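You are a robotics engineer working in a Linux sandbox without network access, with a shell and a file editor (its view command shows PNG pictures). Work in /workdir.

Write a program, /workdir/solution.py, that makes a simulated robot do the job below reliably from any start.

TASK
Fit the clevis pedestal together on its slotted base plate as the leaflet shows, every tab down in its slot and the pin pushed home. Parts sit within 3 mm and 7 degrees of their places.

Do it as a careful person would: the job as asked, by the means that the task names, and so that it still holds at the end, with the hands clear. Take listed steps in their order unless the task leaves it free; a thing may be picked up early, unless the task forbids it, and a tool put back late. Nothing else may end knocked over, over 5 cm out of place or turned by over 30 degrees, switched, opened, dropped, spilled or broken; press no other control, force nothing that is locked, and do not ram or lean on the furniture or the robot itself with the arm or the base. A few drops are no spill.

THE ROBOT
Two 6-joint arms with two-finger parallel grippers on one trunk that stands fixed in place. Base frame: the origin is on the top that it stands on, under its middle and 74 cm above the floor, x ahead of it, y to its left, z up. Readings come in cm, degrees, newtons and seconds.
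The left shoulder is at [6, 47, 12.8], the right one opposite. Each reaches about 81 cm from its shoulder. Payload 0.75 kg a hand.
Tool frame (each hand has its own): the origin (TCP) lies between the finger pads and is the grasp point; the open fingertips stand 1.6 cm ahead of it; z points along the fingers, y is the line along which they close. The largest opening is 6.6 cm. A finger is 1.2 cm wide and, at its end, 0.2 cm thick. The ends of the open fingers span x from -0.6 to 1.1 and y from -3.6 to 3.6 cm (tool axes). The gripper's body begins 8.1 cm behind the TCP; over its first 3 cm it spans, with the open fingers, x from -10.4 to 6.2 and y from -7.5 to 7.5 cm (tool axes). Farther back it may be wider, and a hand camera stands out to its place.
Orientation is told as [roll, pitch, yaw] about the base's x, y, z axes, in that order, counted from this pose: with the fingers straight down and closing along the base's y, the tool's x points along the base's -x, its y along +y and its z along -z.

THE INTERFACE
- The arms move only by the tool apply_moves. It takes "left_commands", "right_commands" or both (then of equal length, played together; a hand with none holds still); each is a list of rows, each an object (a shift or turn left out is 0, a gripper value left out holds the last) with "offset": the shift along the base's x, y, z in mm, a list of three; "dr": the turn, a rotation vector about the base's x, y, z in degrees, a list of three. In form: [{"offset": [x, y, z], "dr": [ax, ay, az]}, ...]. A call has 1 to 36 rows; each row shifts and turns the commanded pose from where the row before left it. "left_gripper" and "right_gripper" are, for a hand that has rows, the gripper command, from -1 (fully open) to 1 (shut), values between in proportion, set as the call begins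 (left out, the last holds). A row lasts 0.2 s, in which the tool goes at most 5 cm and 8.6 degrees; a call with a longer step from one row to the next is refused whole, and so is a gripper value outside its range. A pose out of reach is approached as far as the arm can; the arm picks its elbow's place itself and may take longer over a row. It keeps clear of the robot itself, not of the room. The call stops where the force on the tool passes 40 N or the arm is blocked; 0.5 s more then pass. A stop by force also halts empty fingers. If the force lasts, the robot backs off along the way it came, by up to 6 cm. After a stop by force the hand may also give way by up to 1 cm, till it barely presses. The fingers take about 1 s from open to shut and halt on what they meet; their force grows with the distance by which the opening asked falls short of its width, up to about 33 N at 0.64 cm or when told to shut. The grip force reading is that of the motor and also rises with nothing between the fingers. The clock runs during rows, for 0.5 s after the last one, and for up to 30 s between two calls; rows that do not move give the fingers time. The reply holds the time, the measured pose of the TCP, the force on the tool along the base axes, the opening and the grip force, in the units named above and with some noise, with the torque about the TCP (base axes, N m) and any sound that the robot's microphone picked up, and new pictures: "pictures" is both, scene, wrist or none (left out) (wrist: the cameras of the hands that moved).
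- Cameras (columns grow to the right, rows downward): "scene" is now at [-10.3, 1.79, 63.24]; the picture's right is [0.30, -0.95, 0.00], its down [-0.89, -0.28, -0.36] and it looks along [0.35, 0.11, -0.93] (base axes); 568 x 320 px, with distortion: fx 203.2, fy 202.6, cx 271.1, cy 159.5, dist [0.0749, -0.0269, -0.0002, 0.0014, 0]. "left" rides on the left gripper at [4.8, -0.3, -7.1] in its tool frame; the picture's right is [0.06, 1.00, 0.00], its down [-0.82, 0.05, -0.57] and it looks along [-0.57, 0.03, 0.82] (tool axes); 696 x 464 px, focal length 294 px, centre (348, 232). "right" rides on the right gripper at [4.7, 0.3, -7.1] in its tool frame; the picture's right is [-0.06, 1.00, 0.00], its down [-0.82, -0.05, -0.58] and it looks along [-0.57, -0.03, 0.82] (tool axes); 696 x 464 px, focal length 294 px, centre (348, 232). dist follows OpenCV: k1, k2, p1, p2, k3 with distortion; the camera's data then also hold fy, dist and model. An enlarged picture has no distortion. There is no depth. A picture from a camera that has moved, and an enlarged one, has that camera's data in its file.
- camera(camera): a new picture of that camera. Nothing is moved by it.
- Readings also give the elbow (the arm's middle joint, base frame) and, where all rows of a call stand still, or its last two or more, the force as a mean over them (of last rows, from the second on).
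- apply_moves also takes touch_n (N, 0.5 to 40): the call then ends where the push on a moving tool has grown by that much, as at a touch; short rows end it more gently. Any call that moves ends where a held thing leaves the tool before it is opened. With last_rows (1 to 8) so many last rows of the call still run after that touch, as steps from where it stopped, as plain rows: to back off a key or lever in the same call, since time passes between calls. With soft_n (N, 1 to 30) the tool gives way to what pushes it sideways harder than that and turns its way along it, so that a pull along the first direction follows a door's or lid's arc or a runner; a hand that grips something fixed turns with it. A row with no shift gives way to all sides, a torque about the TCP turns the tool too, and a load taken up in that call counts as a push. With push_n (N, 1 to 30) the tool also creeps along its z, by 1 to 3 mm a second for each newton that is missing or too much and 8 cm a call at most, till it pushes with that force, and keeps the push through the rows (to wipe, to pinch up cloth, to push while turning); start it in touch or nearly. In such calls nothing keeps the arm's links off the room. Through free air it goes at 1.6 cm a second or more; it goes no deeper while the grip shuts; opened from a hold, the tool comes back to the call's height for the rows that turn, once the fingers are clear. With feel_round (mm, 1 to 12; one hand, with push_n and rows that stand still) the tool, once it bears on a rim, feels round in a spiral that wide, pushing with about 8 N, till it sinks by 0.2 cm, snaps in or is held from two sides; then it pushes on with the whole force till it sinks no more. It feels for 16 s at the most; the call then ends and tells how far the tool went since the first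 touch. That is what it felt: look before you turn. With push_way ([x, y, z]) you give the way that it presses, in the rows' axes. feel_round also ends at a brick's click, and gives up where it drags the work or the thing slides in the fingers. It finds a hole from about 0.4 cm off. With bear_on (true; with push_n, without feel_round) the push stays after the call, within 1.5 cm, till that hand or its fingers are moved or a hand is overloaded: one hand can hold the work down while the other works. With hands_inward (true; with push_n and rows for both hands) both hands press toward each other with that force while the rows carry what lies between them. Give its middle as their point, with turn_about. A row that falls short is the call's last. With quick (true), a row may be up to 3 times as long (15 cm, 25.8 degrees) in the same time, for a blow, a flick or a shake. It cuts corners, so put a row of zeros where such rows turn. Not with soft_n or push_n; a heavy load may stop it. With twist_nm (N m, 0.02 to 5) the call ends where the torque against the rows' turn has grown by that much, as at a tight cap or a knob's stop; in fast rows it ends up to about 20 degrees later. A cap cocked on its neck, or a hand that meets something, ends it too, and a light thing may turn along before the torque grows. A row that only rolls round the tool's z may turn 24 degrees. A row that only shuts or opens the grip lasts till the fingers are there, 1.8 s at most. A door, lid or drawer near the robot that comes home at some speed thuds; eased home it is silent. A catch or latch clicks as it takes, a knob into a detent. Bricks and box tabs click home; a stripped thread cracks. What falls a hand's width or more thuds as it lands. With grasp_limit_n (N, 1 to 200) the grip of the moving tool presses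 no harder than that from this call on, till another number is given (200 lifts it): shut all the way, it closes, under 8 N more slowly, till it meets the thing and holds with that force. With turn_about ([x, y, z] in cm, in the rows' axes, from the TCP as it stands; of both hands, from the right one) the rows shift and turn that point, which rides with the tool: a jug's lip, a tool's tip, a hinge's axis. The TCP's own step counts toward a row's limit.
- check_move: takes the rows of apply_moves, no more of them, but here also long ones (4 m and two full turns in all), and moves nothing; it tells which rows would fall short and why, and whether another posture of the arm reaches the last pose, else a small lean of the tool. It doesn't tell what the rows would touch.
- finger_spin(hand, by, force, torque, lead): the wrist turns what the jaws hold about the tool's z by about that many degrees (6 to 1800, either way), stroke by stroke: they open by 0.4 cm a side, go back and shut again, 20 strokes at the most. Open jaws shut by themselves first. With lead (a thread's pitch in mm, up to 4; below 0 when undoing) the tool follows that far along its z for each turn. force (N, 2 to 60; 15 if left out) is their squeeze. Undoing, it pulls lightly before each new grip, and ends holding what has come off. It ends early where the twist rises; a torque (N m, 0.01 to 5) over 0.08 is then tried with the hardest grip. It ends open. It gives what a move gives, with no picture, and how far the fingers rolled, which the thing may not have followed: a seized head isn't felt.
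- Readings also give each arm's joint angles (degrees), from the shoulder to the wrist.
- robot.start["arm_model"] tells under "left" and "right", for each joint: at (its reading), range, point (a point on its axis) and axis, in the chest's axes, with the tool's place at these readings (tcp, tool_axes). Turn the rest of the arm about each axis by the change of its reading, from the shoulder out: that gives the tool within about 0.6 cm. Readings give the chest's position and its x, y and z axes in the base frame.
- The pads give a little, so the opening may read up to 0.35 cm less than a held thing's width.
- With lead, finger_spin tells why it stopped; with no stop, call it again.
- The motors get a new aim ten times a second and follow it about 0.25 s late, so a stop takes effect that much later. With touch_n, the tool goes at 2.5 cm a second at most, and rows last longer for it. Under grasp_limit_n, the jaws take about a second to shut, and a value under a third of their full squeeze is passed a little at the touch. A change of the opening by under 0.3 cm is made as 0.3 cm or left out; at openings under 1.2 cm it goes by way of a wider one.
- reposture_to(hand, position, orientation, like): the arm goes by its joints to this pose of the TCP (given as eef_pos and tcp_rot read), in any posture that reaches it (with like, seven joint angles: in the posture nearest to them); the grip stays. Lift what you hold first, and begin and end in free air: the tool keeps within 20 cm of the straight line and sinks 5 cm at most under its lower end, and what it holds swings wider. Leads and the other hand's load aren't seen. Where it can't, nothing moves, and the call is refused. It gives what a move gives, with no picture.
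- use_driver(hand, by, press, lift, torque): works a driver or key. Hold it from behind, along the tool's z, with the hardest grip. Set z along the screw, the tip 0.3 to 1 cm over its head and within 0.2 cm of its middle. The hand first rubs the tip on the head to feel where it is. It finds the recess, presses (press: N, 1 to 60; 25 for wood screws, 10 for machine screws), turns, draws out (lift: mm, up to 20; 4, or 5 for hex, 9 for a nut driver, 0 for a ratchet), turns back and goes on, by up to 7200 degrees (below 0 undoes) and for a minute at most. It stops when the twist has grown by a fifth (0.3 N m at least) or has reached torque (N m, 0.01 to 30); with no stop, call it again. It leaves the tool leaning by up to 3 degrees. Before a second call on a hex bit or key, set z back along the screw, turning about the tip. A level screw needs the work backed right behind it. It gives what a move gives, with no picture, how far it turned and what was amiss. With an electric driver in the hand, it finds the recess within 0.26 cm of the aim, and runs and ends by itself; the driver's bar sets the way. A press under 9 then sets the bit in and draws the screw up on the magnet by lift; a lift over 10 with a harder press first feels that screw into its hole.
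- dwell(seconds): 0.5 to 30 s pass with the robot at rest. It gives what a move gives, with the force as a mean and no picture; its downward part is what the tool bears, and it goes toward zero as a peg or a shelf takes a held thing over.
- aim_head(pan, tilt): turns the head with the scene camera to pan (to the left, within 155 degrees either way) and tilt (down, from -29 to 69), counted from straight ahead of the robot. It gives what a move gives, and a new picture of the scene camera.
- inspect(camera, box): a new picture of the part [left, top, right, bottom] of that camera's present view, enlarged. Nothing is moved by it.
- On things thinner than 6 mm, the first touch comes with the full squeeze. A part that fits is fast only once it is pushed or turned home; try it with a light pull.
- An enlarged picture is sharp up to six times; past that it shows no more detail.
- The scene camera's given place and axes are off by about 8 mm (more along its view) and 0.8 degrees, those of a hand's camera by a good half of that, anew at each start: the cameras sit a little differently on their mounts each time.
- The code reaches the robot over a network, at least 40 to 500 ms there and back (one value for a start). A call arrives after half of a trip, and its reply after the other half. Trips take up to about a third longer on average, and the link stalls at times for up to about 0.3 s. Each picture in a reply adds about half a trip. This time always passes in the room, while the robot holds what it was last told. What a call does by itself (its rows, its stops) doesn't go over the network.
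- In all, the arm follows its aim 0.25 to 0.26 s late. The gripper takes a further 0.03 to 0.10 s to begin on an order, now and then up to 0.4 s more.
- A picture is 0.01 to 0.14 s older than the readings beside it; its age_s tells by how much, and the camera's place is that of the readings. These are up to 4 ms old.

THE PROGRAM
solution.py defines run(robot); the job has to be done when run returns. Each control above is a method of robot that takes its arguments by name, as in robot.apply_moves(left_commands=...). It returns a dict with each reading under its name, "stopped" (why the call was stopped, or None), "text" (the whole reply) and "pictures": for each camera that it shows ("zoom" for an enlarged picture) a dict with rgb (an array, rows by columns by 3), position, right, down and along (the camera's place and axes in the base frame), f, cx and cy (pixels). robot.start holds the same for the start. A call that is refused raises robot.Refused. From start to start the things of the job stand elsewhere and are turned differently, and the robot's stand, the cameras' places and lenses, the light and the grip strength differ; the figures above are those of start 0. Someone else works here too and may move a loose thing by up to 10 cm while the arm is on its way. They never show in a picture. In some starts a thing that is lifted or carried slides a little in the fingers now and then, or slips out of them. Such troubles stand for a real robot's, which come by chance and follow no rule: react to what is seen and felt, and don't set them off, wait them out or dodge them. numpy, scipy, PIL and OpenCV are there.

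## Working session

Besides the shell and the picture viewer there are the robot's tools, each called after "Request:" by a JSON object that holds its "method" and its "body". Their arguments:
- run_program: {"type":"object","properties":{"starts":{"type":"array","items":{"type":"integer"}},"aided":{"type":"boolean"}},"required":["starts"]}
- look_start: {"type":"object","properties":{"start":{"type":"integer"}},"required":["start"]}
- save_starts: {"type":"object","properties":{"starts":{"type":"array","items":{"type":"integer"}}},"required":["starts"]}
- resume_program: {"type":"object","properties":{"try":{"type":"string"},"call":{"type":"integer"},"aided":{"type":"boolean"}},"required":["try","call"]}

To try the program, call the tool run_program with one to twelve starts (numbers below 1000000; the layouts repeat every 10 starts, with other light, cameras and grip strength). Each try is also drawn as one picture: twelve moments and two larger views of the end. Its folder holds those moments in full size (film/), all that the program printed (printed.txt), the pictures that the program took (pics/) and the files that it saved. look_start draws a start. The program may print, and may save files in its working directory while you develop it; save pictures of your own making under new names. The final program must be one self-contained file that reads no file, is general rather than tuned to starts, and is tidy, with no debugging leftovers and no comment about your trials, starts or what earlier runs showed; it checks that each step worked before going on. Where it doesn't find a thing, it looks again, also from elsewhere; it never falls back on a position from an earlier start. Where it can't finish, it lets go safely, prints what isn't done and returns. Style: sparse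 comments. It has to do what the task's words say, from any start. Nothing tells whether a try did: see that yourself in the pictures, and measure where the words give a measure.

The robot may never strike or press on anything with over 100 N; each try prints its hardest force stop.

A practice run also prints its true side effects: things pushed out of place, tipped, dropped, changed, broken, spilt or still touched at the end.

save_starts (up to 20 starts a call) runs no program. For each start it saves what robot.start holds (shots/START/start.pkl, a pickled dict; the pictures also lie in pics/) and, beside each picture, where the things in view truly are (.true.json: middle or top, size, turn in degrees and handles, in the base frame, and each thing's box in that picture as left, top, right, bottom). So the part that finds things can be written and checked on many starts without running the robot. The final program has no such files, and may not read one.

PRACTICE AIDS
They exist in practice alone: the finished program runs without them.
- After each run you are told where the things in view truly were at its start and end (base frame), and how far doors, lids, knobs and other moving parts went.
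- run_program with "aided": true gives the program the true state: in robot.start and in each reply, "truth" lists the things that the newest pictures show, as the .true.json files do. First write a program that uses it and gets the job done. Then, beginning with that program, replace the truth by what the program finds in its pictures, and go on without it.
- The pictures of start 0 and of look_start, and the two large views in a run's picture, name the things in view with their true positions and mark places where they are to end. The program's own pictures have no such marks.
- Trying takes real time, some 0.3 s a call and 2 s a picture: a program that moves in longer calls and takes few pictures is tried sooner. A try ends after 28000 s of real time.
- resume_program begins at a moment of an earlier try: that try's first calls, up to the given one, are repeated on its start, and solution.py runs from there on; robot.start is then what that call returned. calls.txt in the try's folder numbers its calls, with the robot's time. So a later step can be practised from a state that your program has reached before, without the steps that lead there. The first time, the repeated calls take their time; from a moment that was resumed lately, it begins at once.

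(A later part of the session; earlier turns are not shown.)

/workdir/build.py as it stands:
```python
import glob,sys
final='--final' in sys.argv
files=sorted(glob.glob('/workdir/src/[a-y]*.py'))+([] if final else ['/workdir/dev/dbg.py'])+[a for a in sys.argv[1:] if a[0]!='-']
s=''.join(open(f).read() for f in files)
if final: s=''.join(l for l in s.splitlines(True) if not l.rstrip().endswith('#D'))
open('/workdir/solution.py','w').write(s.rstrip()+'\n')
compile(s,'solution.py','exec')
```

```bash
cd /workdir; cat src/c_parts.py; grep -E "==|TROUBLE|STOP|DROP|PERCH|hunt|grasp" runs/037_start76/log.txt | tail -50 | cut -c1-220
```

```text
# ---------------------------------------------------------------- the parts

PLATE, TAB, WEB = 6.0, 5.5, 50.0
PAIR = (-1, 1)


def upright(outline, *holes, thickness=5.0):
    return Shape(Prism([outline, *holes], -thickness / 2, thickness / 2, UPRIGHT, 1.0))


WEB_SLOTS = [box(23 * i, 18 * j, 22.5, 5.5) for i in PAIR for j in PAIR]
BASE = Shape(Prism([rounded(190, 130, 3.5), *WEB_SLOTS, *(box(66 * i, 0, 24.5, 5.5) for i in PAIR),
                    *(box(45 * i, 40 * j, 5.5, 16.5) for i in (-1, 0, 1) for j in PAIR),
                    *(circle(78 * i, 48 * j, 7.25) for i in PAIR for j in PAIR)], -PLATE, 0))
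TOP = Shape(Prism([rounded(120, 56, 3.2), *WEB_SLOTS, *(box(13 * i, 0, 6.5, 20.5) for i in PAIR)], -3, 3, step=1.0))
LONG = upright([(-60, 0), *tab(-23, 22, 0, -TAB), *tab(23, 22, 0, -TAB), (60, 0)]
               + [(-60, WEB), *notch(-45, 5.6, WEB, 24.7), *tab(-23, 22, WEB, TAB), *notch(0, 5.6, WEB, 24.7),
                  *tab(23, 22, WEB, TAB), *notch(45, 5.6, WEB, 24.7), (60, WEB)][::-1])
CROSS = upright([(-55, 0), *tab(-40, 16, 0, -TAB), *notch(-18, 5.6, 0, 25.3), *notch(18, 5.6, 0, 25.3),
                 *tab(40, 16, 0, -TAB), (55, 0), (55, 8), (28, WEB), (-28, WEB), (-55, 8)])
GUSSET = upright([(-20, 0), *tab(-2, 24, 0, -TAB), (20, 0), (20, 8), (-8, 44), (-20, 44)])
LUG_SIDE = [(22, 0), (19.9, 27.5), (18.1, 34.5), (13.7, 40.5), (7.3, 44.5)]
LUG = upright([*tab(0, 20, 0, -TAB), *LUG_SIDE, (0, 46), *((-x, z) for x, z in LUG_SIDE[::-1])],
              circle(0, 26, 8.4), thickness=6.0)
BOSS = Shape(Lathe([(4.4, -TAB), (5.8, -TAB), (7, -4.3), (7, 0), (11, 0), (11, 13), (10, 14), (5.3, 14), (4.4, 13.1)]))
PIN = Shape(Lathe([(0, -14), (10.5, -14), (12, -12.5), (12, 0), (8, 0), (8, 53.5), (5.5, 56), (0, 56)], LENGTHWISE))


TABLE, STEEL, WOOD, BRASS = range(4)
TIP, WIDEST = np.array([2.7, 0, 16]), 66.0


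def spun(axis, count):
    return [rot(axis * 2 * np.pi * k / count) for k in range(count)]


def rails(length, thickness=5.0):
    return Shape(*(Prism([box(0, side * (thickness / 2 + 3.6), length, 5)], -TAB, 8.5) for side in PAIR))


def pinch(middle, axis, width, depth, cost, count=48, first=None):
    """Fingertip poses from all round that close along the axis and go past the middle by the depth."""
    first = (X if axis[2] else -Z) if first is None else first
    aheads = [R @ first for R in spun(axis, count)]
    return [(pose(middle + ahead * depth, np.array([np.cross(axis, ahead) * side, axis * side, ahead]).T), width, cost)
            for side in PAIR for ahead in aheads]


def faces(shape, *places):
    """Pinches on a plate's faces: at the given places and costs and, dearer, all over it."""
    plate, = shape.solids
    axis, width = np.abs(plate.axes[:, 2]), (plate.high - plate.low)[2]
    found = [row for *place, cost in places for row in pinch(plate.axes[:, :2] @ place, axis, width, 0, cost)]
    inner = cv2.distanceTransform(plate.solid.astype(np.uint8), cv2.DIST_L2, 3) * plate.CELL > 3
    for cell in np.argwhere(inner[26::50, 26::50]) * 50 + 26:
        middle = plate.axes[:, :2] @ (cell[::-1] * plate.CELL + plate.corner)
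        rows = pinch(middle, axis, width, 0, 1.6 + norm(middle - shape.middle) / 30, 24)
        behind = np.array([carry(T, -8 * Z) for T, _, _ in rows])
        deep = plate.hides(behind + 9 * axis, behind - 9 * axis)
        found += [(T, width, cost + 1.5 * (not good)) for (T, _, cost), good in zip(rows, deep)]
    return found


def rims(shape):
    """Pinches across a plate wherever its outline gives a steady hold: deep, or short of its far face."""
    plate, = shape.solids
    normal, corners, found = np.abs(plate.axes[:, 2]), plate.loops[0] @ plate.axes[:, :2].T, []
    outline = np.vstack([np.linspace(a, b, int(4 * norm(b - a)) + 2) for a, b in zip(corners, np.roll(corners, 1, 0))])
    for R, lever in product(spun(normal, 48)[:24], range(-54, 55, 3)):
        axis, across = R @ X, R @ np.cross(normal, X)
        along, aside = outline @ axis, np.abs((outline - shape.middle) @ across - lever)
        narrow, wide = along[aside < 2], along[aside < 6]
        if len(narrow) and max(20, np.ptp(wide) - 0.7) < np.ptp(narrow) < WIDEST - 4:
            pointed = sum((np.abs(wide - end) < 0.4).sum() < 16 for end in (wide.min(), wide.max()))
            middle = axis * (wide.min() + wide.max()) / 2 + across * (shape.middle @ across + lever)
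            unsteady = 1.2 + abs(lever) / 26 + 0.5 * pointed
            for T, width, cost in pinch(middle, axis, np.ptp(wide), 0, unsteady, 18, normal):
                steep, slant = normal @ T[:3, 2], normal @ T[:3, 0]
                found += [(shifted(T, 8 * T[:3, 2]), width, cost),
                          (shifted(T, normal * np.sign(steep) * (2.2 - 4.7 * abs(slant))), width, cost + 0.6)]
    return found


class Kind:
    """A sort of part.

    seats: its places on the base plate; out: the way out of them; gates: how far out it meets each opening;
    berth: how far along its own x it keeps off its neighbour while it comes down;
    short: how far out the fingers have to leave it; crown: where it is pressed home;
    turns: the rotations that leave it alike; rests: how it can stand or lie; rack: what holds it on a board;
    pinches: poses of the fingertips on it, each with the width held and a cost.
    """

    def __init__(self, name, shape, seats, turns, rests, rack=None, pinches=(), crown=(0, 0, 0),
                 gates=(TAB,), out=Z, berth=0, short=0, hues=(STEEL,)):
        self.name, self.shape, self.seats, self.rests, self.rack, self.berth = name, shape, seats, rests, rack, berth
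        self.crown, self.gates, self.out, self.short, self.hues = np.array(crown), gates, out, short, hues
        self.turns, self.round = np.array([pose(R=R) for R in turns]), len(turns) > 4
        self.centre = np.mean(turns, axis=0) @ shape.middle
        self.footing = -(rack or shape).cloud[:, 2].min()
        tips, self.widths, self.costs = map(np.array, zip(*pinches))
        self.grips = tips @ pose(-TIP)

    def heights(self, turns, raised):
        """Of the part's middle in these attitudes, on the table or on a board."""
        bare = -(turns[:, 2] @ (self.shape.cloud - self.shape.middle).T).min(1)
        return PLATE + np.where(turns[:, 2, 2] > 0.999, self.shape.middle[2] + self.footing, bare) if raised else bare


SIDES = [FLAT, UPRIGHT, UPRIGHT.T]
PLINTH = Kind('base plate', BASE, [], spun(Z, 2), [FLAT], None,
              [row for j in PAIR for middle, axis in (((78, 58.8 * j, -2), Y), ((88.8, 48 * j, -2), X))
               for row in pinch(middle, axis, 12.4, 2, 0)])
STEPS = [
    Kind('long web', LONG, [level(0, 18 * j, 0) for j in PAIR], spun(Z, 2), SIDES, rails(111),
         faces(LONG, (0, 29, 0), (23, 28, 0.6), (0, 13, 0.5), (44, 13, 1.5)) + rims(LONG), (0, 0, WEB)),
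    Kind('cross web', CROSS, [level(45 * i, 0, 0, np.pi / 2) for i in (-1, 0, 1)], spun(Z, 2), SIDES, rails(111),
         faces(CROSS, (2, 33, 0), (0, 20, 0.5), (33, 15, 1.5)) + rims(CROSS), (0, 0, WEB), gates=(WEB, 24.7, TAB)),
    Kind('end gusset', GUSSET, [level(68, 0, 0), level(-68, 0, 0, np.pi)], [FLAT], SIDES, rails(51),
         faces(GUSSET, (-5, 18, 0), (-1, 14, 0), (-10, 26, 0.3), (5, 12, 0.3), (-10, 9, 0.4), (8, 10, 0.5))
         + rims(GUSSET), (-13, 0, 44), berth=10),
    Kind('threaded boss', BOSS, [level(78 * i, 48 * j, 0) for i in PAIR for j in PAIR], spun(Z, 24), spun(X, 4)[:3],
         None, pinch(9 * Z, Y, 22, 4.5, 0) + pinch(4.25 * Z, Z, 19.5, 7, 1) + pinch(5 * Z, Y, 22, 4, 0.8), (0, 0, 14),
         hues=(WOOD, STEEL)),
    Kind('top plate', TOP, [level(0, 0, WEB + 3)], [a @ b for a in spun(Z, 2) for b in spun(X, 2)], [FLAT],
         Shape(*(Prism([box(36 * i, 0, 8, 44)], -15, -3) for i in PAIR)),
         faces(TOP, (42, 0, 1), (0, 12, 1)) + pinch(0 * X, Y, 56, 2, 0.6) + pinch(11 * X, Y, 56, 6, 0) + rims(TOP),
         (0, 0, 3)),
    Kind('clevis lug', LUG, [level(13 * i, 0, WEB + PLATE, np.pi / 2) for i in PAIR], spun(Z, 2), SIDES, rails(51, 6),
         faces(LUG, (0, 27, 0), (0, 12, 0.2), (12, 18, 0.5)) + rims(LUG), (0, 0, 46)),
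    Kind('clevis pin', PIN, [level(-16, 0, WEB + PLATE + 26)], spun(X, 24), [FLAT],
         Shape(*(Prism([box(x, 0, 8, 26)], -16, 0.5) for x in (8, 32))),
         pinch(-7 * X, Y, 24, 5, 0) + pinch(20 * X, Y, 16, 4, 0) + pinch(33 * X, Y, 16, 4, 0.2)
         + pinch(45 * X, Y, 16, 5, 0.5), (-14, 0, 0), gates=(56, 30), out=-X, short=9, hues=(BRASS,)),
]


class Part(Body):
    def __init__(self, kind, T):
        super().__init__(kind.shape, T)
        self.kind, self.seat, self.home, self.stray, self.tries, self.presses = kind, None, True, False, 0, 0


def nearest(kind, T, to):
    """The pose that looks like T and is turned least from the other."""
    T = T @ kind.turns[np.einsum('ij,kji->k', to[:3, :3].T @ T[:3, :3], kind.turns[:, :3, :3]).argmax()]
    return T @ pose(R=rot(kind.out * (rotvec(inv(T) @ to) @ kind.out))) if kind.round else T


def deviation(kind, T, to):
    """By how much such a part is shifted and turned from one pose to the other."""
    return norm(carry(T, kind.centre) - carry(to, kind.centre)), norm(rotvec(inv(to) @ nearest(kind, T, to)))


def misfit(kind, T, to):
    return np.dot(deviation(kind, T, to), (1, kind.shape.radius))


594 == cross web | r tip[-44.  -1.   1.] at[ 230. -170.   40.] z[ 0.02  0.2  -0.98] face108 | r tip[-44.  -1.   1.] at[342. -17.  61.] z[-0.    0.81 -0.59] face136 | l tip[ 2.  0. 33.] at[301.  38.  72.] z[-0.   -0.81 -0
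637   grasp right 25.2 26.8 [-0.44  0.39 -0.67  0.03  0.01 -0.1 ]
637     STOP apply_moves stopped in row 9 (right hand): the held thing left the tool; the commanded pose is now the measured one
640 TROUBLE stopped in row 9 (right hand): the held thing left the tool; the commanded pose is now the measured one 
699   hunt cross web 764 0.64 [0.32 0.46 0.73 0.75 0.64 0.76] [ 204.52 -146.89   13.09] [ 0.14 -0.96 -0.22] 89
699 == cross web | r tip[44.  1.  1.] at[ 245. -168.   39.] z[-0.03  0.08 -1.  ] face115 | r tip[44.  1.  1.] at[342. -17.  60.] z[-0.    0.81 -0.59] face136 | l tip[ 2.  0. 33.] at[300.  38.  72.] z[ 0.   -0.81 -0.59] f
743   grasp right 25.2 27.1 [-0.8  -0.5  -0.03  0.13 -0.24  0.1 ]
743     STOP apply_moves stopped in row 6 (right hand): the held thing left the tool; the commanded pose is now the measured one
745 TROUBLE stopped in row 6 (right hand): the held thing left the tool; the commanded pose is now the measured one 
797   hunt cross web 531 0.62 [0.42 0.71 0.63 0.52 0.72] [ 206.29 -144.46    7.21] [ 0.    0.99 -0.14] 67
797 TROUBLE no grip suits the cross web 
831 TROUBLE no grip suits the cross web 
860 == cross web | r tip[21.  1. 25.] at[ 231. -137.   22.] z[-0.34 -0.14 -0.93] face178 | r tip[21.  1. 25.] at[318.   0.  72.] z[-0.    0.72 -0.69] face175 | l tip[ 2.  0. 33.] at[306.  34.  76.] z[ 0.   -0.72 -0.69] f
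906     PERCH [1.45 1.29 3.59] [0.2 1.  6.6] 51.0
906   grasp right 51.0 0.3 [ 1.45  1.29  3.59 -0.07  0.4   0.35]
910 TROUBLE the fingers missed the cross web 
921 == cross web | r tip[-21.  -1.  25.] at[ 236. -137.   19.] z[-0.34 -0.14 -0.93] face-2 | r tip[-21.  -1.  25.] at[323.   2.  74.] z[ 0.    0.71 -0.71] face-0 | l tip[ 2.  0. 33.] at[300.  35.  75.] z[ 0.   -0.71 -0.7
965     PERCH [-0.73 -3.16  5.64] [ 1.4  1.6 11.7] 50.7
965   grasp right 50.7 0.1 [-0.73 -3.16  5.64  1.04  0.05 -0.05]
969 TROUBLE the fingers missed the cross web 
976 == cross web | r tip[-6. -2. 25.] at[ 215. -138.   20.] z[ 0.   -0.13 -0.99] face1 | r tip[-6. -2. 25.] at[309. -67.  67.] z[-0.    0.71 -0.71] face-5 | l tip[33.  0. 15.] at[264. -50.  65.] z[ 0.   -0.71 -0.71] face
1014   grasp right 66.0 0.9 [ 0.67 -0.48  3.91  0.21  0.26 -0.17]
1018 TROUBLE the fingers missed the cross web 
1025 == cross web | r tip[44. -1.  1.] at[ 162. -165.   25.] z[ 0.16  0.17 -0.97] face62 | r tip[44. -1.  1.] at[258. -17.  60.] z[-0.    0.81 -0.59] face44 | l tip[ 2.  0. 33.] at[300.  38.  72.] z[-0.   -0.81 -0.59] fa
1066     STOP apply_moves stopped in row 5 (right hand): the force on the tool passed its limit at 42 N (the readings are from after the stop); the commanded pose is now the measured one
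1068 TROUBLE stopped in row 5 (right hand): the force on the tool passed its limit at 42 N (the readings are from after the stop); the commanded pose is now the measured one 
1114   hunt cross web 495 0.59 [0.56 0.6  0.68 0.53 0.56] [ 207.22 -144.41    6.92] [ 0.   -0.99 -0.14] 72
1114 TROUBLE no grip suits the cross web 
1148 TROUBLE no grip suits the cross web 
1171 == cross web | r tip[-24.  -2.  25.] at[ 228. -138.   20.] z[ 0.01 -0.14 -0.99] face-179 | r tip[-24.  -2.  25.] at[ 337. -219.   66.] z[-0.    0.71 -0.71] face175 | l tip[33.  0. 15.] at[ 279. -200.   65.] z[ 0.   
1218     PERCH [-0.99  3.46  5.44] [-1.6  0.4 12.3] 50.7
1218   grasp right 50.7 0.0 [-0.99  3.46  5.44 -0.87 -0.27  0.07]
1221 TROUBLE the fingers missed the cross web 
1233 == cross web | r tip[-21.  -1.  25.] at[ 224. -137.   21.] z[ 0.34 -0.12 -0.93] face4 | r tip[-21.  -1.  25.] at[323.  11.  62.] z[ 0.    0.69 -0.72] face-5 | l tip[33.  0. 15.] at[266.  16.  74.] z[ 0.   -0.69 -0.7
1270     PERCH [ 0.13 -2.46  6.29] [-4.4 -1.4 12.4] 50.7
1270   grasp right 50.7 0.1 [ 0.13 -2.46  6.29  0.97  0.01  0.56]
1274 TROUBLE the fingers missed the cross web 
1281 == cross web | r tip[44. -1.  1.] at[ 256. -167.   25.] z[-0.41  0.4  -0.82] face125 | r tip[44. -1.  1.] at[337. -25.  73.] z[ 0.    0.87 -0.49] face154 | l tip[ 2.  0. 33.] at[300.  40.  69.] z[ 0.   -0.87 -0.49] 
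1325   grasp right 42.6 2.4 [-0.39  0.19  5.71 -0.41 -0.07  0.18]
1328 TROUBLE the fingers missed the cross web 
1336 == cross web | r tip[44. -1.  1.] at[ 162. -166.   25.] z[ 0.16  0.17 -0.97] face62 | r tip[44. -1.  1.] at[258. -17.  60.] z[-0.    0.81 -0.59] face44 | l tip[ 2.  0. 33.] at[300.  38.  72.] z[-0.   -0.81 -0.59] fa
1379     STOP apply_moves stopped in row 4 (right hand): the force on the tool passed its limit at 47 N (the readings are from after the stop); the commanded pose is now the measured one
1381 TROUBLE stopped in row 4 (right hand): the force on the tool passed its limit at 47 N (the readings are from after the stop); the commanded pose is now the measured one 
1426   hunt cross web 537 0.62 [0.43 0.62 0.64 0.68 0.7 ] [ 207.39 -144.36    6.83] [-0.   -0.99 -0.14] 69
1426 TROUBLE no grip suits the cross web 
1460 TROUBLE no grip suits the cross web 
1483 == cross web | r tip[-21.  -1.  25.] at[ 230. -137.   21.] z[-0.34 -0.14 -0.93] face178 | r tip[-21.  -1.  25.] at[318.   0.  72.] z[ 0.    0.72 -0.69] face175 | l tip[ 2.  0. 33.] at[306.  34.  76.] z[-0.   -0.72 -
1525     PERCH [0.8  0.62 3.42] [ 2.  -0.8  7.3] 51.3
1525   grasp right 51.3 0.9 [ 0.8   0.62  3.42 -0.44 -0.2   0.17]
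1529 TROUBLE the fingers missed the cross web 
```

```bash
cd /workdir; python -c "
from PIL import Image
for n in ('d0797_hunt','d0900_spot','d0955_spot'):
    print(n, Image.open('runs/037_start76/'+n+'.jpg').size)"
```

```text
d0797_hunt (2088, 464)
d0900_spot (1392, 464)
d0955_spot (1392, 464)
```

View /workdir/runs/037_start76/d0797_hunt.jpg

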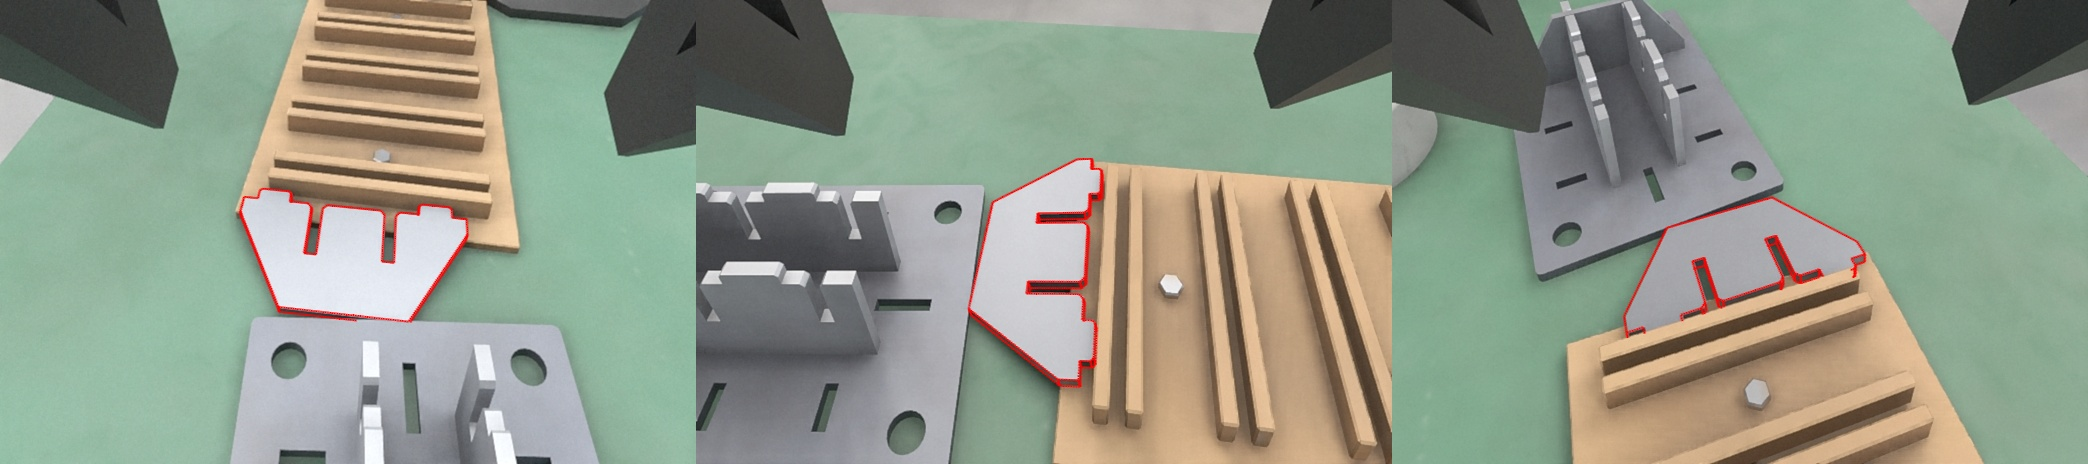

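View /workdir/runs/037_start76/d0955_spot.jpg

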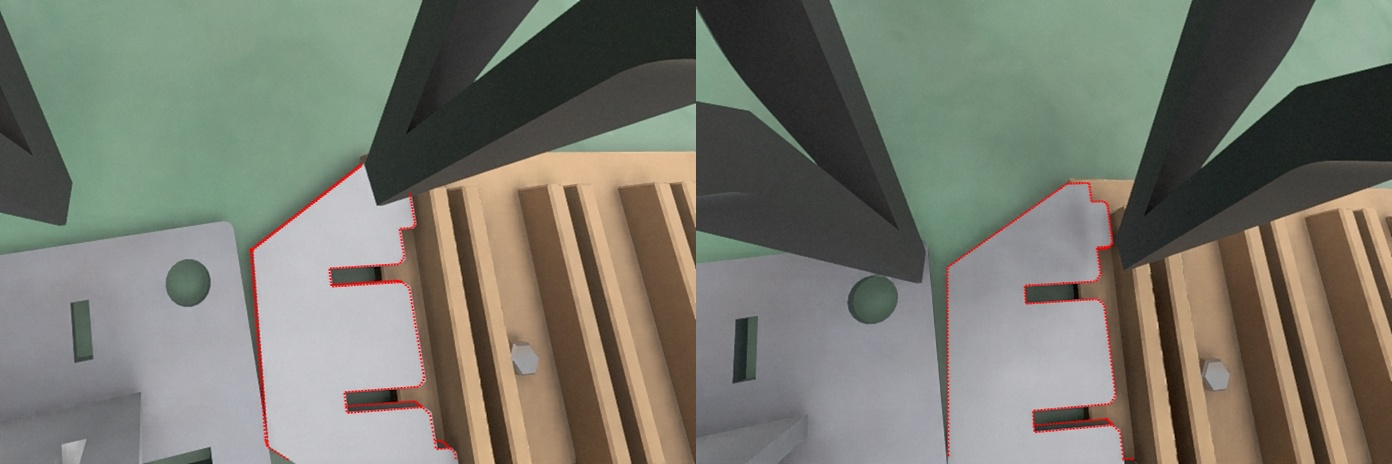

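```bash
cd /workdir; python build.py --final; python dev/lint.py; wc solution.py; grep -n "#" solution.py | head -40; grep -nE "open\(|truth|_D\b|note\(|imwrite|pickle" solution.py; cp solution.py /tmp/final_038.py
```

```text
unused in hides {'eye'}
unused in enter {'attempt'}
attr? 699 part sum
once: []
long: []
  2426  14795 119488 solution.py
19:# ---------------------------------------------------------------- geometry
87:# ---------------------------------------------------------------- shapes
345:# ---------------------------------------------------------------- the parts
503:# ---------------------------------------------------------------- seeing
715:# ---------------------------------------------------------------- the arms
720:# By how much each joint sags, and by how much more it trails for friction.
961:# ---------------------------------------------------------------- the hands and the cameras
1118:# ---------------------------------------------------------------- finding things
1322:# ---------------------------------------------------------------- moving about the bench
1531:# ---------------------------------------------------------------- choosing grips
1792:# ---------------------------------------------------------------- keeping track of the parts
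2020:# ---------------------------------------------------------------- the job
```

Request:
{"method": "run_program", "body": {"starts": [120,121,122,123,124,125,126,127,128,129]}}

```text
start 120: the program ran to its end; ended at 1271 s after 753 calls; force stops 0; side effects: none; picture: runs/038_start120/film.png
truly, at the start (base frame, cm): slotted base plate middle [18.2, -0.8, 0.3], turned 61.0 degrees; long web middle [14.0, -18.0, 3.7], turned -180.0 degrees; end gusset middle [6.0, 17.7, 3.1], turned 180.0 degrees; clevis lug middle [6.0, 26.8, 3.2], turned -180.0 degrees; long web middle [14.0, -22.5, 3.7], turned -180.0 degrees; end gusset middle [6.0, 22.2, 3.1], turned 180.0 degrees; clevis lug middle [6.0, 31.3, 3.2], turned -180.0 degrees; cross web middle [14.0, -27.0, 3.4], turned -180.0 degrees; cross web middle [14.0, -31.5, 3.4], turned -180.0 degrees; cross web middle [14.0, -36.0, 3.4], turned -180.0 degrees; threaded boss middle [31.6, 7.6, 1.0], turned 75.0 degrees; threaded boss middle [24.7, 23.0, 1.0], turned 62.0 degrees; threaded boss middle [31.2, 27.1, 1.0], turned 91.0 degrees; threaded boss middle [21.1, 41.0, 1.0], turned 56.0 degrees; top plate middle [15.0, 21.5, 2.1], turned 90.0 degrees; clevis pin middle [15.0, 34.0, 2.2], turned 90.0 degrees
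truly, at the end (base frame, cm): slotted base plate middle [18.2, -0.8, 0.3], turned 61.0 degrees; long web middle [19.7, -1.6, 3.1], turned -119.0 degrees; clevis lug middle [18.8, 0.3, 8.2], turned -29.0 degrees; long web middle [16.6, 0.1, 3.1], turned -119.0 degrees; end gusset middle [14.9, -6.7, 2.5], turned -119.0 degrees; clevis lug middle [17.6, -1.9, 8.2], turned -29.0 degrees; cross web middle [16.0, -4.7, 2.8], turned -29.0 degrees; cross web middle [18.2, -0.8, 2.8], turned -29.0 degrees; cross web middle [20.3, 3.2, 2.8], turned -29.0 degrees; threaded boss middle [17.7, 8.4, 1.1], turned 52.0 degrees; threaded boss middle [26.1, 3.8, 1.1], turned 120.0 degrees; threaded boss middle [10.2, -5.2, 1.1], turned -35.0 degrees; threaded boss middle [18.6, -9.9, 1.1], turned 4.0 degrees; top plate middle [18.2, -0.8, 5.9], turned 61.0 degrees; clevis pin middle [18.4, -0.3, 8.7], turned 61.0 degrees
Setback: the clevis lug did not stay in its seat
The pedestal is fitted together.

start 121: the program ran to its end; ended at 1384 s after 983 calls; force stops 0; side effects: none; picture: runs/038_start121/film.png
truly, at the start (base frame, cm): slotted base plate middle [13.9, -2.4, 0.3], turned 82.0 degrees; long web middle [14.0, -18.0, 3.7], turned -180.0 degrees; end gusset middle [6.0, 17.7, 3.1], turned 180.0 degrees; clevis lug middle [6.0, 26.8, 3.2], turned -180.0 degrees; long web middle [14.0, -22.5, 3.7], turned -180.0 degrees; end gusset middle [6.0, 22.2, 3.1], turned 180.0 degrees; clevis lug middle [6.0, 31.3, 3.2], turned -180.0 degrees; cross web middle [14.0, -27.0, 3.4], turned -180.0 degrees; cross web middle [14.0, -31.5, 3.4], turned -180.0 degrees; cross web middle [14.0, -36.0, 3.4], turned -180.0 degrees; threaded boss middle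 [31.3, 18.1, 1.0], turned 98.0 degrees; threaded boss middle [22.6, 19.0, 1.0], turned 89.0 degrees; threaded boss middle [26.2, 26.4, 1.0], turned 114.0 degrees; threaded boss middle [20.1, 39.8, 1.0], turned 91.0 degrees; top plate middle [15.0, 21.5, 2.1], turned 90.0 degrees; clevis pin middle [15.0, 34.0, 2.2], turned 90.0 degrees
truly, at the end (base frame, cm): slotted base plate middle [13.9, -2.4, 0.3], turned 82.0 degrees; long web middle [12.1, -2.1, 3.1], turned -98.0 degrees; end gusset middle [14.8, 4.3, 2.5], turned 82.0 degrees; clevis lug middle [14.0, -1.0, 8.2], turned -8.0 degrees; long web middle [15.6, -2.6, 3.1], turned -98.0 degrees; end gusset middle [12.9, -9.1, 2.5], turned -98.0 degrees; clevis lug middle [13.7, -3.6, 8.2], turned -8.0 degrees; cross web middle [13.3, -6.8, 2.8], turned 172.0 degrees; cross web middle [13.9, -2.4, 2.8], turned 172.0 degrees; cross web middle [14.5, 2.1, 2.8], turned 172.0 degrees; threaded boss middle [10.1, 6.0, 1.1], turned 66.0 degrees; threaded boss middle [19.7, 4.6, 1.1], turned 23.0 degrees; threaded boss middle [17.5, -10.8, 1.1], turned 113.0 degrees; threaded boss middle [8.0, -9.4, 1.1], turned -47.0 degrees; top plate middle [13.9, -2.3, 5.9], turned 82.0 degrees; clevis pin middle [13.9, -1.8, 8.7], turned 82.0 degrees
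Setback: the threaded boss is not where it was
Setback: the clevis pin does not go in
The pedestal is fitted together.

start 122: the program ran to its end; ended at 1221 s after 1090 calls; force stops 0; side effects: none; picture: runs/038_start122/film.png
truly, at the start (base frame, cm): slotted base plate middle [14.3, -4.5, 0.3], turned 88.0 degrees; long web middle [14.0, -18.0, 3.7], turned -180.0 degrees; end gusset middle [6.0, 17.7, 3.1], turned 180.0 degrees; clevis lug middle [6.0, 26.8, 3.2], turned -180.0 degrees; long web middle [14.0, -22.5, 3.7], turned -180.0 degrees; end gusset middle [6.0, 22.2, 3.1], turned 180.0 degrees; clevis lug middle [6.0, 31.3, 3.2], turned -180.0 degrees; cross web middle [14.0, -27.0, 3.4], turned -180.0 degrees; cross web middle [14.0, -31.5, 3.4], turned -180.0 degrees; cross web middle [14.0, -36.0, 3.4], turned -180.0 degrees; threaded boss middle [19.2, 8.7, 1.0], turned 89.0 degrees; threaded boss middle [26.5, 10.7, 1.0], turned 106.0 degrees; threaded boss middle [31.9, 19.2, 1.0], turned 102.0 degrees; threaded boss middle [25.5, 25.7, 1.0], turned 127.0 degrees; top plate middle [13.2, 22.1, 2.1], turned 89.0 degrees; clevis pin middle [15.0, 34.0, 2.2], turned 90.0 degrees
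truly, at the end (base frame, cm): slotted base plate middle [14.2, -4.7, 0.3], turned 87.0 degrees; long web middle [12.4, -4.6, 3.1], turned -93.0 degrees; end gusset middle [14.5, 2.1, 2.5], turned 88.0 degrees; clevis lug middle [14.2, -3.4, 8.2], turned 177.0 degrees; long web middle [15.9, -4.8, 3.1], turned -93.0 degrees; end gusset middle [13.9, -11.5, 2.5], turned -92.0 degrees; clevis lug middle [14.1, -6.0, 8.2], turned -3.0 degrees; cross web middle [14.0, -9.2, 2.8], turned 177.0 degrees; cross web middle [14.2, -4.7, 2.8], turned 177.0 degrees; cross web middle [14.3, -0.2, 2.8], turned 178.0 degrees; threaded boss middle [19.3, 2.9, 1.1], turned 33.0 degrees; threaded boss middle [9.8, 3.3, 1.1], turned 121.0 degrees; threaded boss middle [9.1, -12.3, 1.1], turned 31.0 degrees; threaded boss middle [18.6, -12.7, 1.1], turned 150.0 degrees; top plate middle [14.2, -4.7, 5.9], turned 87.0 degrees; clevis pin middle [14.2, -4.2, 8.7], turned 88.0 degrees
Setback: the fingers missed the clevis pin
The pedestal is fitted together.

start 123: the program ran to its end; ended at 1041 s after 653 calls; force stops 0; side effects: none; picture: runs/038_start123/film.png
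truly, at the start (base frame, cm): slotted base plate middle [14.4, 0.1, 0.3], turned 82.0 degrees; long web middle [14.0, -18.0, 3.7], turned -180.0 degrees; end gusset middle [6.0, 17.7, 3.1], turned 180.0 degrees; clevis lug middle [6.0, 26.8, 3.2], turned -180.0 degrees; long web middle [14.0, -22.5, 3.7], turned -180.0 degrees; end gusset middle [6.0, 22.2, 3.1], turned 180.0 degrees; clevis lug middle [6.0, 31.3, 3.2], turned -180.0 degrees; cross web middle [14.0, -27.0, 3.4], turned -180.0 degrees; cross web middle [14.0, -31.5, 3.4], turned -180.0 degrees; cross web middle [14.0, -36.0, 3.4], turned -180.0 degrees; threaded boss middle [24.8, 14.4, 1.0], turned 91.0 degrees; threaded boss middle [28.2, 21.5, 1.0], turned 101.0 degrees; threaded boss middle [28.6, 26.0, 1.0], turned 109.0 degrees; threaded boss middle [31.3, 31.8, 1.0], turned 77.0 degrees; top plate middle [14.6, 21.9, 2.1], turned 92.0 degrees; clevis pin middle [15.0, 34.0, 2.2], turned 90.0 degrees
truly, at the end (base frame, cm): slotted base plate middle [14.4, 0.1, 0.3], turned 82.0 degrees; long web middle [12.7, 0.3, 3.1], turned -98.0 degrees; end gusset middle [15.4, 6.8, 2.5], turned 83.0 degrees; clevis lug middle [14.6, 1.4, 8.2], turned -8.0 degrees; long web middle [16.2, -0.2, 3.1], turned -98.0 degrees; end gusset middle [13.5, -6.7, 2.5], turned -98.0 degrees; clevis lug middle [14.3, -1.2, 8.2], turned -8.0 degrees; cross web middle [13.8, -4.4, 2.8], turned 172.0 degrees; cross web middle [14.4, 0.1, 2.8], turned 172.0 degrees; cross web middle [15.1, 4.5, 2.8], turned 172.0 degrees; threaded boss middle [10.8, 8.5, 1.1], turned 71.0 degrees; threaded boss middle [20.3, 7.1, 1.1], turned 25.0 degrees; threaded boss middle [18.1, -8.3, 1.1], turned 81.0 degrees; threaded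 boss middle [8.6, -7.1, 1.1], turned -59.0 degrees; top plate middle [14.5, 0.1, 5.9], turned 82.0 degrees; clevis pin middle [14.5, 0.6, 8.7], turned 82.0 degrees
Setback: the threaded boss is not where it was
The pedestal is fitted together.

start 124: the program ran to its end; ended at 1273 s after 746 calls; force stops 0; side effects: none; picture: runs/038_start124/film.png
truly, at the start (base frame, cm): slotted base plate middle [18.1, -0.6, 0.3], turned 84.0 degrees; long web middle [14.0, -18.0, 3.7], turned -180.0 degrees; end gusset middle [6.0, 17.7, 3.1], turned 180.0 degrees; clevis lug middle [6.0, 26.8, 3.2], turned -180.0 degrees; long web middle [14.0, -22.5, 3.7], turned -180.0 degrees; end gusset middle [6.0, 22.2, 3.1], turned 180.0 degrees; clevis lug middle [6.0, 31.3, 3.2], turned -180.0 degrees; cross web middle [14.0, -27.0, 3.4], turned -180.0 degrees; cross web middle [14.0, -31.5, 3.4], turned -180.0 degrees; cross web middle [14.0, -36.0, 3.4], turned -180.0 degrees; threaded boss middle [29.7, 12.1, 1.0], turned 87.0 degrees; threaded boss middle [30.8, 22.3, 1.0], turned 58.0 degrees; threaded boss middle [24.1, 21.7, 1.0], turned 127.0 degrees; threaded boss middle [25.2, 29.2, 1.0], turned 76.0 degrees; top plate middle [15.0, 21.5, 2.1], turned 90.0 degrees; clevis pin middle [15.0, 34.0, 2.2], turned 90.0 degrees
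truly, at the end (base frame, cm): slotted base plate middle [18.1, -0.6, 0.3], turned 84.0 degrees; long web middle [16.3, -0.4, 3.1], turned -96.0 degrees; end gusset middle [18.8, 6.1, 2.5], turned 84.0 degrees; clevis lug middle [18.2, 0.7, 8.2], turned -6.0 degrees; long web middle [19.9, -0.8, 3.1], turned -96.0 degrees; end gusset middle [17.3, -7.4, 2.5], turned -96.0 degrees; clevis lug middle [17.9, -1.9, 8.2], turned -6.0 degrees; cross web middle [17.6, -5.1, 2.8], turned 174.0 degrees; cross web middle [18.1, -0.6, 2.8], turned 174.0 degrees; cross web middle [18.6, 3.8, 2.8], turned 174.0 degrees; threaded boss middle [14.2, 7.6, 1.1], turned 80.0 degrees; threaded boss middle [12.4, -7.9, 1.1], turned 5.0 degrees; threaded boss middle [23.7, 6.6, 1.1], turned 62.0 degrees; threaded boss middle [22.0, -9.0, 1.1], turned 56.0 degrees; top plate middle [18.1, -0.6, 5.9], turned 84.0 degrees; clevis pin middle [18.2, -0.1, 8.7], turned 83.0 degrees
The pedestal is fitted together.

start 125: the program ran to its end; ended at 1235 s after 764 calls; force stops 0; side effects: none; picture: runs/038_start125/film.png
truly, at the start (base frame, cm): slotted base plate middle [15.5, 1.6, 0.3], turned 82.0 degrees; long web middle [14.0, -18.0, 3.7], turned -180.0 degrees; end gusset middle [6.0, 17.7, 3.1], turned 180.0 degrees; clevis lug middle [6.0, 26.8, 3.2], turned -180.0 degrees; long web middle [14.0, -22.5, 3.7], turned -180.0 degrees; end gusset middle [6.0, 22.2, 3.1], turned 180.0 degrees; clevis lug middle [6.0, 31.3, 3.2], turned -180.0 degrees; cross web middle [14.0, -27.0, 3.4], turned -180.0 degrees; cross web middle [14.0, -31.5, 3.4], turned -180.0 degrees; cross web middle [14.0, -36.0, 3.4], turned -180.0 degrees; threaded boss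 middle [27.3, 9.1, 1.0], turned 116.0 degrees; threaded boss middle [23.1, 24.0, 1.0], turned 65.0 degrees; threaded boss middle [29.7, 22.9, 1.0], turned 54.0 degrees; threaded boss middle [22.9, 30.9, 1.0], turned 98.0 degrees; top plate middle [13.2, 22.0, 2.1], turned 90.0 degrees; clevis pin middle [15.0, 34.0, 2.2], turned 90.0 degrees
truly, at the end (base frame, cm): slotted base plate middle [15.5, 1.6, 0.3], turned 82.0 degrees; long web middle [13.7, 1.9, 3.1], turned -98.0 degrees; end gusset middle [16.4, 8.4, 2.5], turned 83.0 degrees; clevis lug middle [15.6, 2.9, 8.2], turned -7.0 degrees; long web middle [17.2, 1.4, 3.1], turned -97.0 degrees; end gusset middle [14.5, -5.1, 2.5], turned -97.0 degrees; clevis lug middle [15.3, 0.4, 8.2], turned -7.0 degrees; cross web middle [14.9, -2.8, 2.8], turned 172.0 degrees; cross web middle [15.5, 1.6, 2.8], turned 173.0 degrees; cross web middle [16.1, 6.1, 2.8], turned -7.0 degrees; threaded boss middle [9.7, -5.4, 1.1], turned -167.0 degrees; threaded boss middle [11.7, 10.0, 1.1], turned 50.0 degrees; threaded boss middle [21.3, 8.7, 1.1], turned -18.0 degrees; threaded boss middle [19.2, -6.8, 1.1], turned 96.0 degrees; top plate middle [15.5, 1.6, 5.9], turned 83.0 degrees; clevis pin middle [15.5, 2.1, 8.7], turned 83.0 degrees
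Setback: stopped in row 18 (left hand): the held thing left the tool; the commanded pose is now the measured one
Setback: stopped in row 5 (left hand): the held thing left the tool; the commanded pose is now the measured one
The pedestal is fitted together.

start 126: the program ran to its end; ended at 1102 s after 737 calls; force stops 0; side effects: none; picture: runs/038_start126/film.png
truly, at the start (base frame, cm): slotted base plate middle [16.2, -2.0, 0.3], turned 96.0 degrees; long web middle [19.0, -18.0, 3.7], turned -180.0 degrees; end gusset middle [11.0, 17.7, 3.1], turned 180.0 degrees; clevis lug middle [11.0, 26.8, 3.2], turned -180.0 degrees; long web middle [19.0, -22.5, 3.7], turned -180.0 degrees; end gusset middle [11.0, 22.2, 3.1], turned 180.0 degrees; clevis lug middle [11.0, 31.3, 3.2], turned -180.0 degrees; cross web middle [19.0, -27.0, 3.4], turned -180.0 degrees; cross web middle [19.0, -31.5, 3.4], turned -180.0 degrees; cross web middle [19.0, -36.0, 3.4], turned -180.0 degrees; threaded boss middle [29.0, 12.3, 1.0], turned 107.0 degrees; threaded boss middle [29.8, 18.7, 1.0], turned 68.0 degrees; threaded boss middle [28.1, 26.9, 1.0], turned 76.0 degrees; threaded boss middle [25.1, 41.1, 1.0], turned 122.0 degrees; top plate middle [20.0, 21.5, 2.1], turned 90.0 degrees; clevis pin middle [20.0, 34.0, 2.2], turned 90.0 degrees
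truly, at the end (base frame, cm): slotted base plate middle [16.2, -2.0, 0.3], turned 96.0 degrees; long web middle [14.5, -2.3, 3.1], turned -84.0 degrees; end gusset middle [15.5, 4.7, 2.5], turned 96.0 degrees; clevis lug middle [16.1, -0.8, 8.2], turned -174.0 degrees; long web middle [18.0, -1.8, 3.1], turned -84.0 degrees; end gusset middle [17.0, -8.8, 2.5], turned -84.0 degrees; clevis lug middle [16.4, -3.3, 8.2], turned -174.0 degrees; cross web middle [16.8, -6.5, 2.8], turned -173.0 degrees; cross web middle [16.3, -2.1, 2.8], turned -174.0 degrees; cross web middle [15.8, 2.4, 2.8], turned -174.0 degrees; threaded boss middle [20.1, 6.2, 1.1], turned 46.0 degrees; threaded boss middle [10.6, 5.2, 1.1], turned 96.0 degrees; threaded boss middle [12.3, -10.4, 1.1], turned 25.0 degrees; threaded boss middle [21.9, -9.2, 1.1], turned 111.0 degrees; top plate middle [16.2, -2.1, 5.9], turned 96.0 degrees; clevis pin middle [16.2, -1.6, 8.7], turned 97.0 degrees
The pedestal is fitted together.

start 127: the program ran to its end; ended at 1228 s after 649 calls; force stops 0; side effects: none; picture: runs/038_start127/film.png
truly, at the start (base frame, cm): slotted base plate middle [16.5, -0.9, 0.3], turned 75.0 degrees; long web middle [14.0, -18.0, 3.7], turned -180.0 degrees; end gusset middle [6.0, 17.7, 3.1], turned 180.0 degrees; clevis lug middle [6.0, 26.8, 3.2], turned -180.0 degrees; long web middle [14.0, -22.5, 3.7], turned -180.0 degrees; end gusset middle [6.0, 22.2, 3.1], turned 180.0 degrees; clevis lug middle [6.0, 31.3, 3.2], turned -180.0 degrees; cross web middle [14.0, -27.0, 3.4], turned -180.0 degrees; cross web middle [14.0, -31.5, 3.4], turned -180.0 degrees; cross web middle [14.0, -36.0, 3.4], turned -180.0 degrees; threaded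 boss middle [30.4, 12.4, 1.0], turned 82.0 degrees; threaded boss middle [31.4, 17.4, 1.0], turned 102.0 degrees; threaded boss middle [31.3, 23.4, 1.0], turned 67.0 degrees; threaded boss middle [23.5, 26.4, 1.0], turned 73.0 degrees; top plate middle [14.8, 21.9, 2.1], turned 90.0 degrees; clevis pin middle [15.0, 34.0, 2.2], turned 90.0 degrees
truly, at the end (base frame, cm): slotted base plate middle [16.5, -0.9, 0.3], turned 75.0 degrees; long web middle [18.3, -1.4, 3.1], turned -105.0 degrees; end gusset middle [18.4, 5.7, 2.5], turned 75.0 degrees; clevis lug middle [16.8, 0.4, 8.2], turned -15.0 degrees; long web middle [14.8, -0.4, 3.1], turned -105.0 degrees; end gusset middle [14.7, -7.5, 2.5], turned -105.0 degrees; clevis lug middle [16.2, -2.1, 8.2], turned -15.0 degrees; cross web middle [15.3, -5.2, 2.8], turned -15.0 degrees; cross web middle [16.5, -0.9, 2.8], turned -15.0 degrees; cross web middle [17.7, 3.4, 2.8], turned -15.0 degrees; threaded boss middle [14.0, 7.9, 1.1], turned 59.0 degrees; threaded boss middle [23.3, 5.4, 1.1], turned 20.0 degrees; threaded boss middle [19.1, -9.7, 1.1], turned 27.0 degrees; threaded boss middle [9.8, -7.2, 1.1], turned -33.0 degrees; top plate middle [16.5, -0.9, 5.9], turned 75.0 degrees; clevis pin middle [16.6, -0.4, 8.7], turned 75.0 degrees
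The pedestal is fitted together.

start 128: the program ran to its end; ended at 1058 s after 790 calls; force stops 0; side effects: none; picture: runs/038_start128/film.png
truly, at the start (base frame, cm): slotted base plate middle [17.3, -2.3, 0.3], turned 90.0 degrees; long web middle [14.0, -18.0, 3.7], turned -180.0 degrees; end gusset middle [6.0, 17.7, 3.1], turned 180.0 degrees; clevis lug middle [6.0, 26.8, 3.2], turned -180.0 degrees; long web middle [14.0, -22.5, 3.7], turned -180.0 degrees; end gusset middle [6.0, 22.2, 3.1], turned 180.0 degrees; clevis lug middle [6.0, 31.3, 3.2], turned -180.0 degrees; cross web middle [14.0, -27.0, 3.4], turned -180.0 degrees; cross web middle [14.0, -31.5, 3.4], turned -180.0 degrees; cross web middle [14.0, -36.0, 3.4], turned -180.0 degrees; threaded boss middle [27.9, 9.4, 1.0], turned 68.0 degrees; threaded boss middle [30.4, 19.2, 1.0], turned 70.0 degrees; threaded boss middle [25.0, 23.6, 1.0], turned 84.0 degrees; threaded boss middle [25.5, 35.1, 1.0], turned 118.0 degrees; top plate middle [13.6, 21.7, 2.1], turned 84.0 degrees; clevis pin middle [15.0, 34.0, 2.2], turned 90.0 degrees
truly, at the end (base frame, cm): slotted base plate middle [17.3, -2.2, 0.3], turned 90.0 degrees; long web middle [15.5, -2.2, 3.1], turned -90.0 degrees; end gusset middle [17.3, 4.6, 2.5], turned 90.0 degrees; clevis lug middle [17.3, -0.9, 8.2], turned 0.0 degrees; long web middle [19.1, -2.2, 3.1], turned -90.0 degrees; end gusset middle [17.3, -9.0, 2.5], turned -90.0 degrees; clevis lug middle [17.3, -3.5, 8.2], turned 0.0 degrees; cross web middle [17.2, -6.7, 2.8], turned 180.0 degrees; cross web middle [17.3, -2.2, 2.8], turned 180.0 degrees; cross web middle [17.3, 2.3, 2.8], turned 180.0 degrees; threaded boss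 middle [12.5, 5.6, 1.1], turned 68.0 degrees; threaded boss middle [22.2, 5.6, 1.1], turned -1.0 degrees; threaded boss middle [12.5, -9.9, 1.1], turned 31.0 degrees; threaded boss middle [22.1, -10.1, 1.1], turned 106.0 degrees; top plate middle [17.3, -2.2, 5.9], turned 90.0 degrees; clevis pin middle [17.3, -1.7, 8.7], turned 90.0 degrees
Setback: stopped in row 6 (left hand): the held thing left the tool; the commanded pose is now the measured one
The pedestal is fitted together.

start 129: the program ran to its end; ended at 1032 s after 610 calls; force stops 0; side effects: none; picture: runs/038_start129/film.png
truly, at the start (base frame, cm): slotted base plate middle [17.5, -1.3, 0.3], turned 76.0 degrees; long web middle [19.0, -18.0, 3.7], turned -180.0 degrees; end gusset middle [11.0, 17.7, 3.1], turned 180.0 degrees; clevis lug middle [11.0, 26.8, 3.2], turned -180.0 degrees; long web middle [19.0, -22.5, 3.7], turned -180.0 degrees; end gusset middle [11.0, 22.2, 3.1], turned 180.0 degrees; clevis lug middle [11.0, 31.3, 3.2], turned -180.0 degrees; cross web middle [19.0, -27.0, 3.4], turned -180.0 degrees; cross web middle [19.0, -31.5, 3.4], turned -180.0 degrees; cross web middle [19.0, -36.0, 3.4], turned -180.0 degrees; threaded boss middle [30.0, 17.4, 1.0], turned 71.0 degrees; threaded boss middle [34.5, 18.1, 1.0], turned 130.0 degrees; threaded boss middle [27.4, 26.9, 1.0], turned 85.0 degrees; threaded boss middle [28.8, 40.4, 1.0], turned 53.0 degrees; top plate middle [20.0, 21.5, 2.1], turned 90.0 degrees; clevis pin middle [20.0, 34.0, 2.2], turned 90.0 degrees
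truly, at the end (base frame, cm): slotted base plate middle [17.5, -1.3, 0.3], turned 75.0 degrees; long web middle [15.7, -0.9, 3.1], turned -105.0 degrees; end gusset middle [19.2, 5.3, 2.5], turned 76.0 degrees; clevis lug middle [17.8, 0.0, 8.2], turned 166.0 degrees; long web middle [19.2, -1.8, 3.1], turned -105.0 degrees; end gusset middle [15.7, -7.9, 2.5], turned -104.0 degrees; clevis lug middle [17.2, -2.6, 8.2], turned 165.0 degrees; cross web middle [16.4, -5.6, 2.8], turned -15.0 degrees; cross web middle [17.5, -1.3, 2.8], turned 165.0 degrees; cross web middle [18.6, 3.0, 2.8], turned 165.0 degrees; threaded boss middle [14.8, 7.5, 1.1], turned 47.0 degrees; threaded boss middle [24.1, 5.1, 1.1], turned 30.0 degrees; threaded boss middle [10.9, -7.7, 1.1], turned 15.0 degrees; threaded boss middle [20.2, -10.1, 1.1], turned 12.0 degrees; top plate middle [17.5, -1.3, 5.9], turned 76.0 degrees; clevis pin middle [17.6, -0.8, 8.7], turned 76.0 degrees
The pedestal is fitted together.
```

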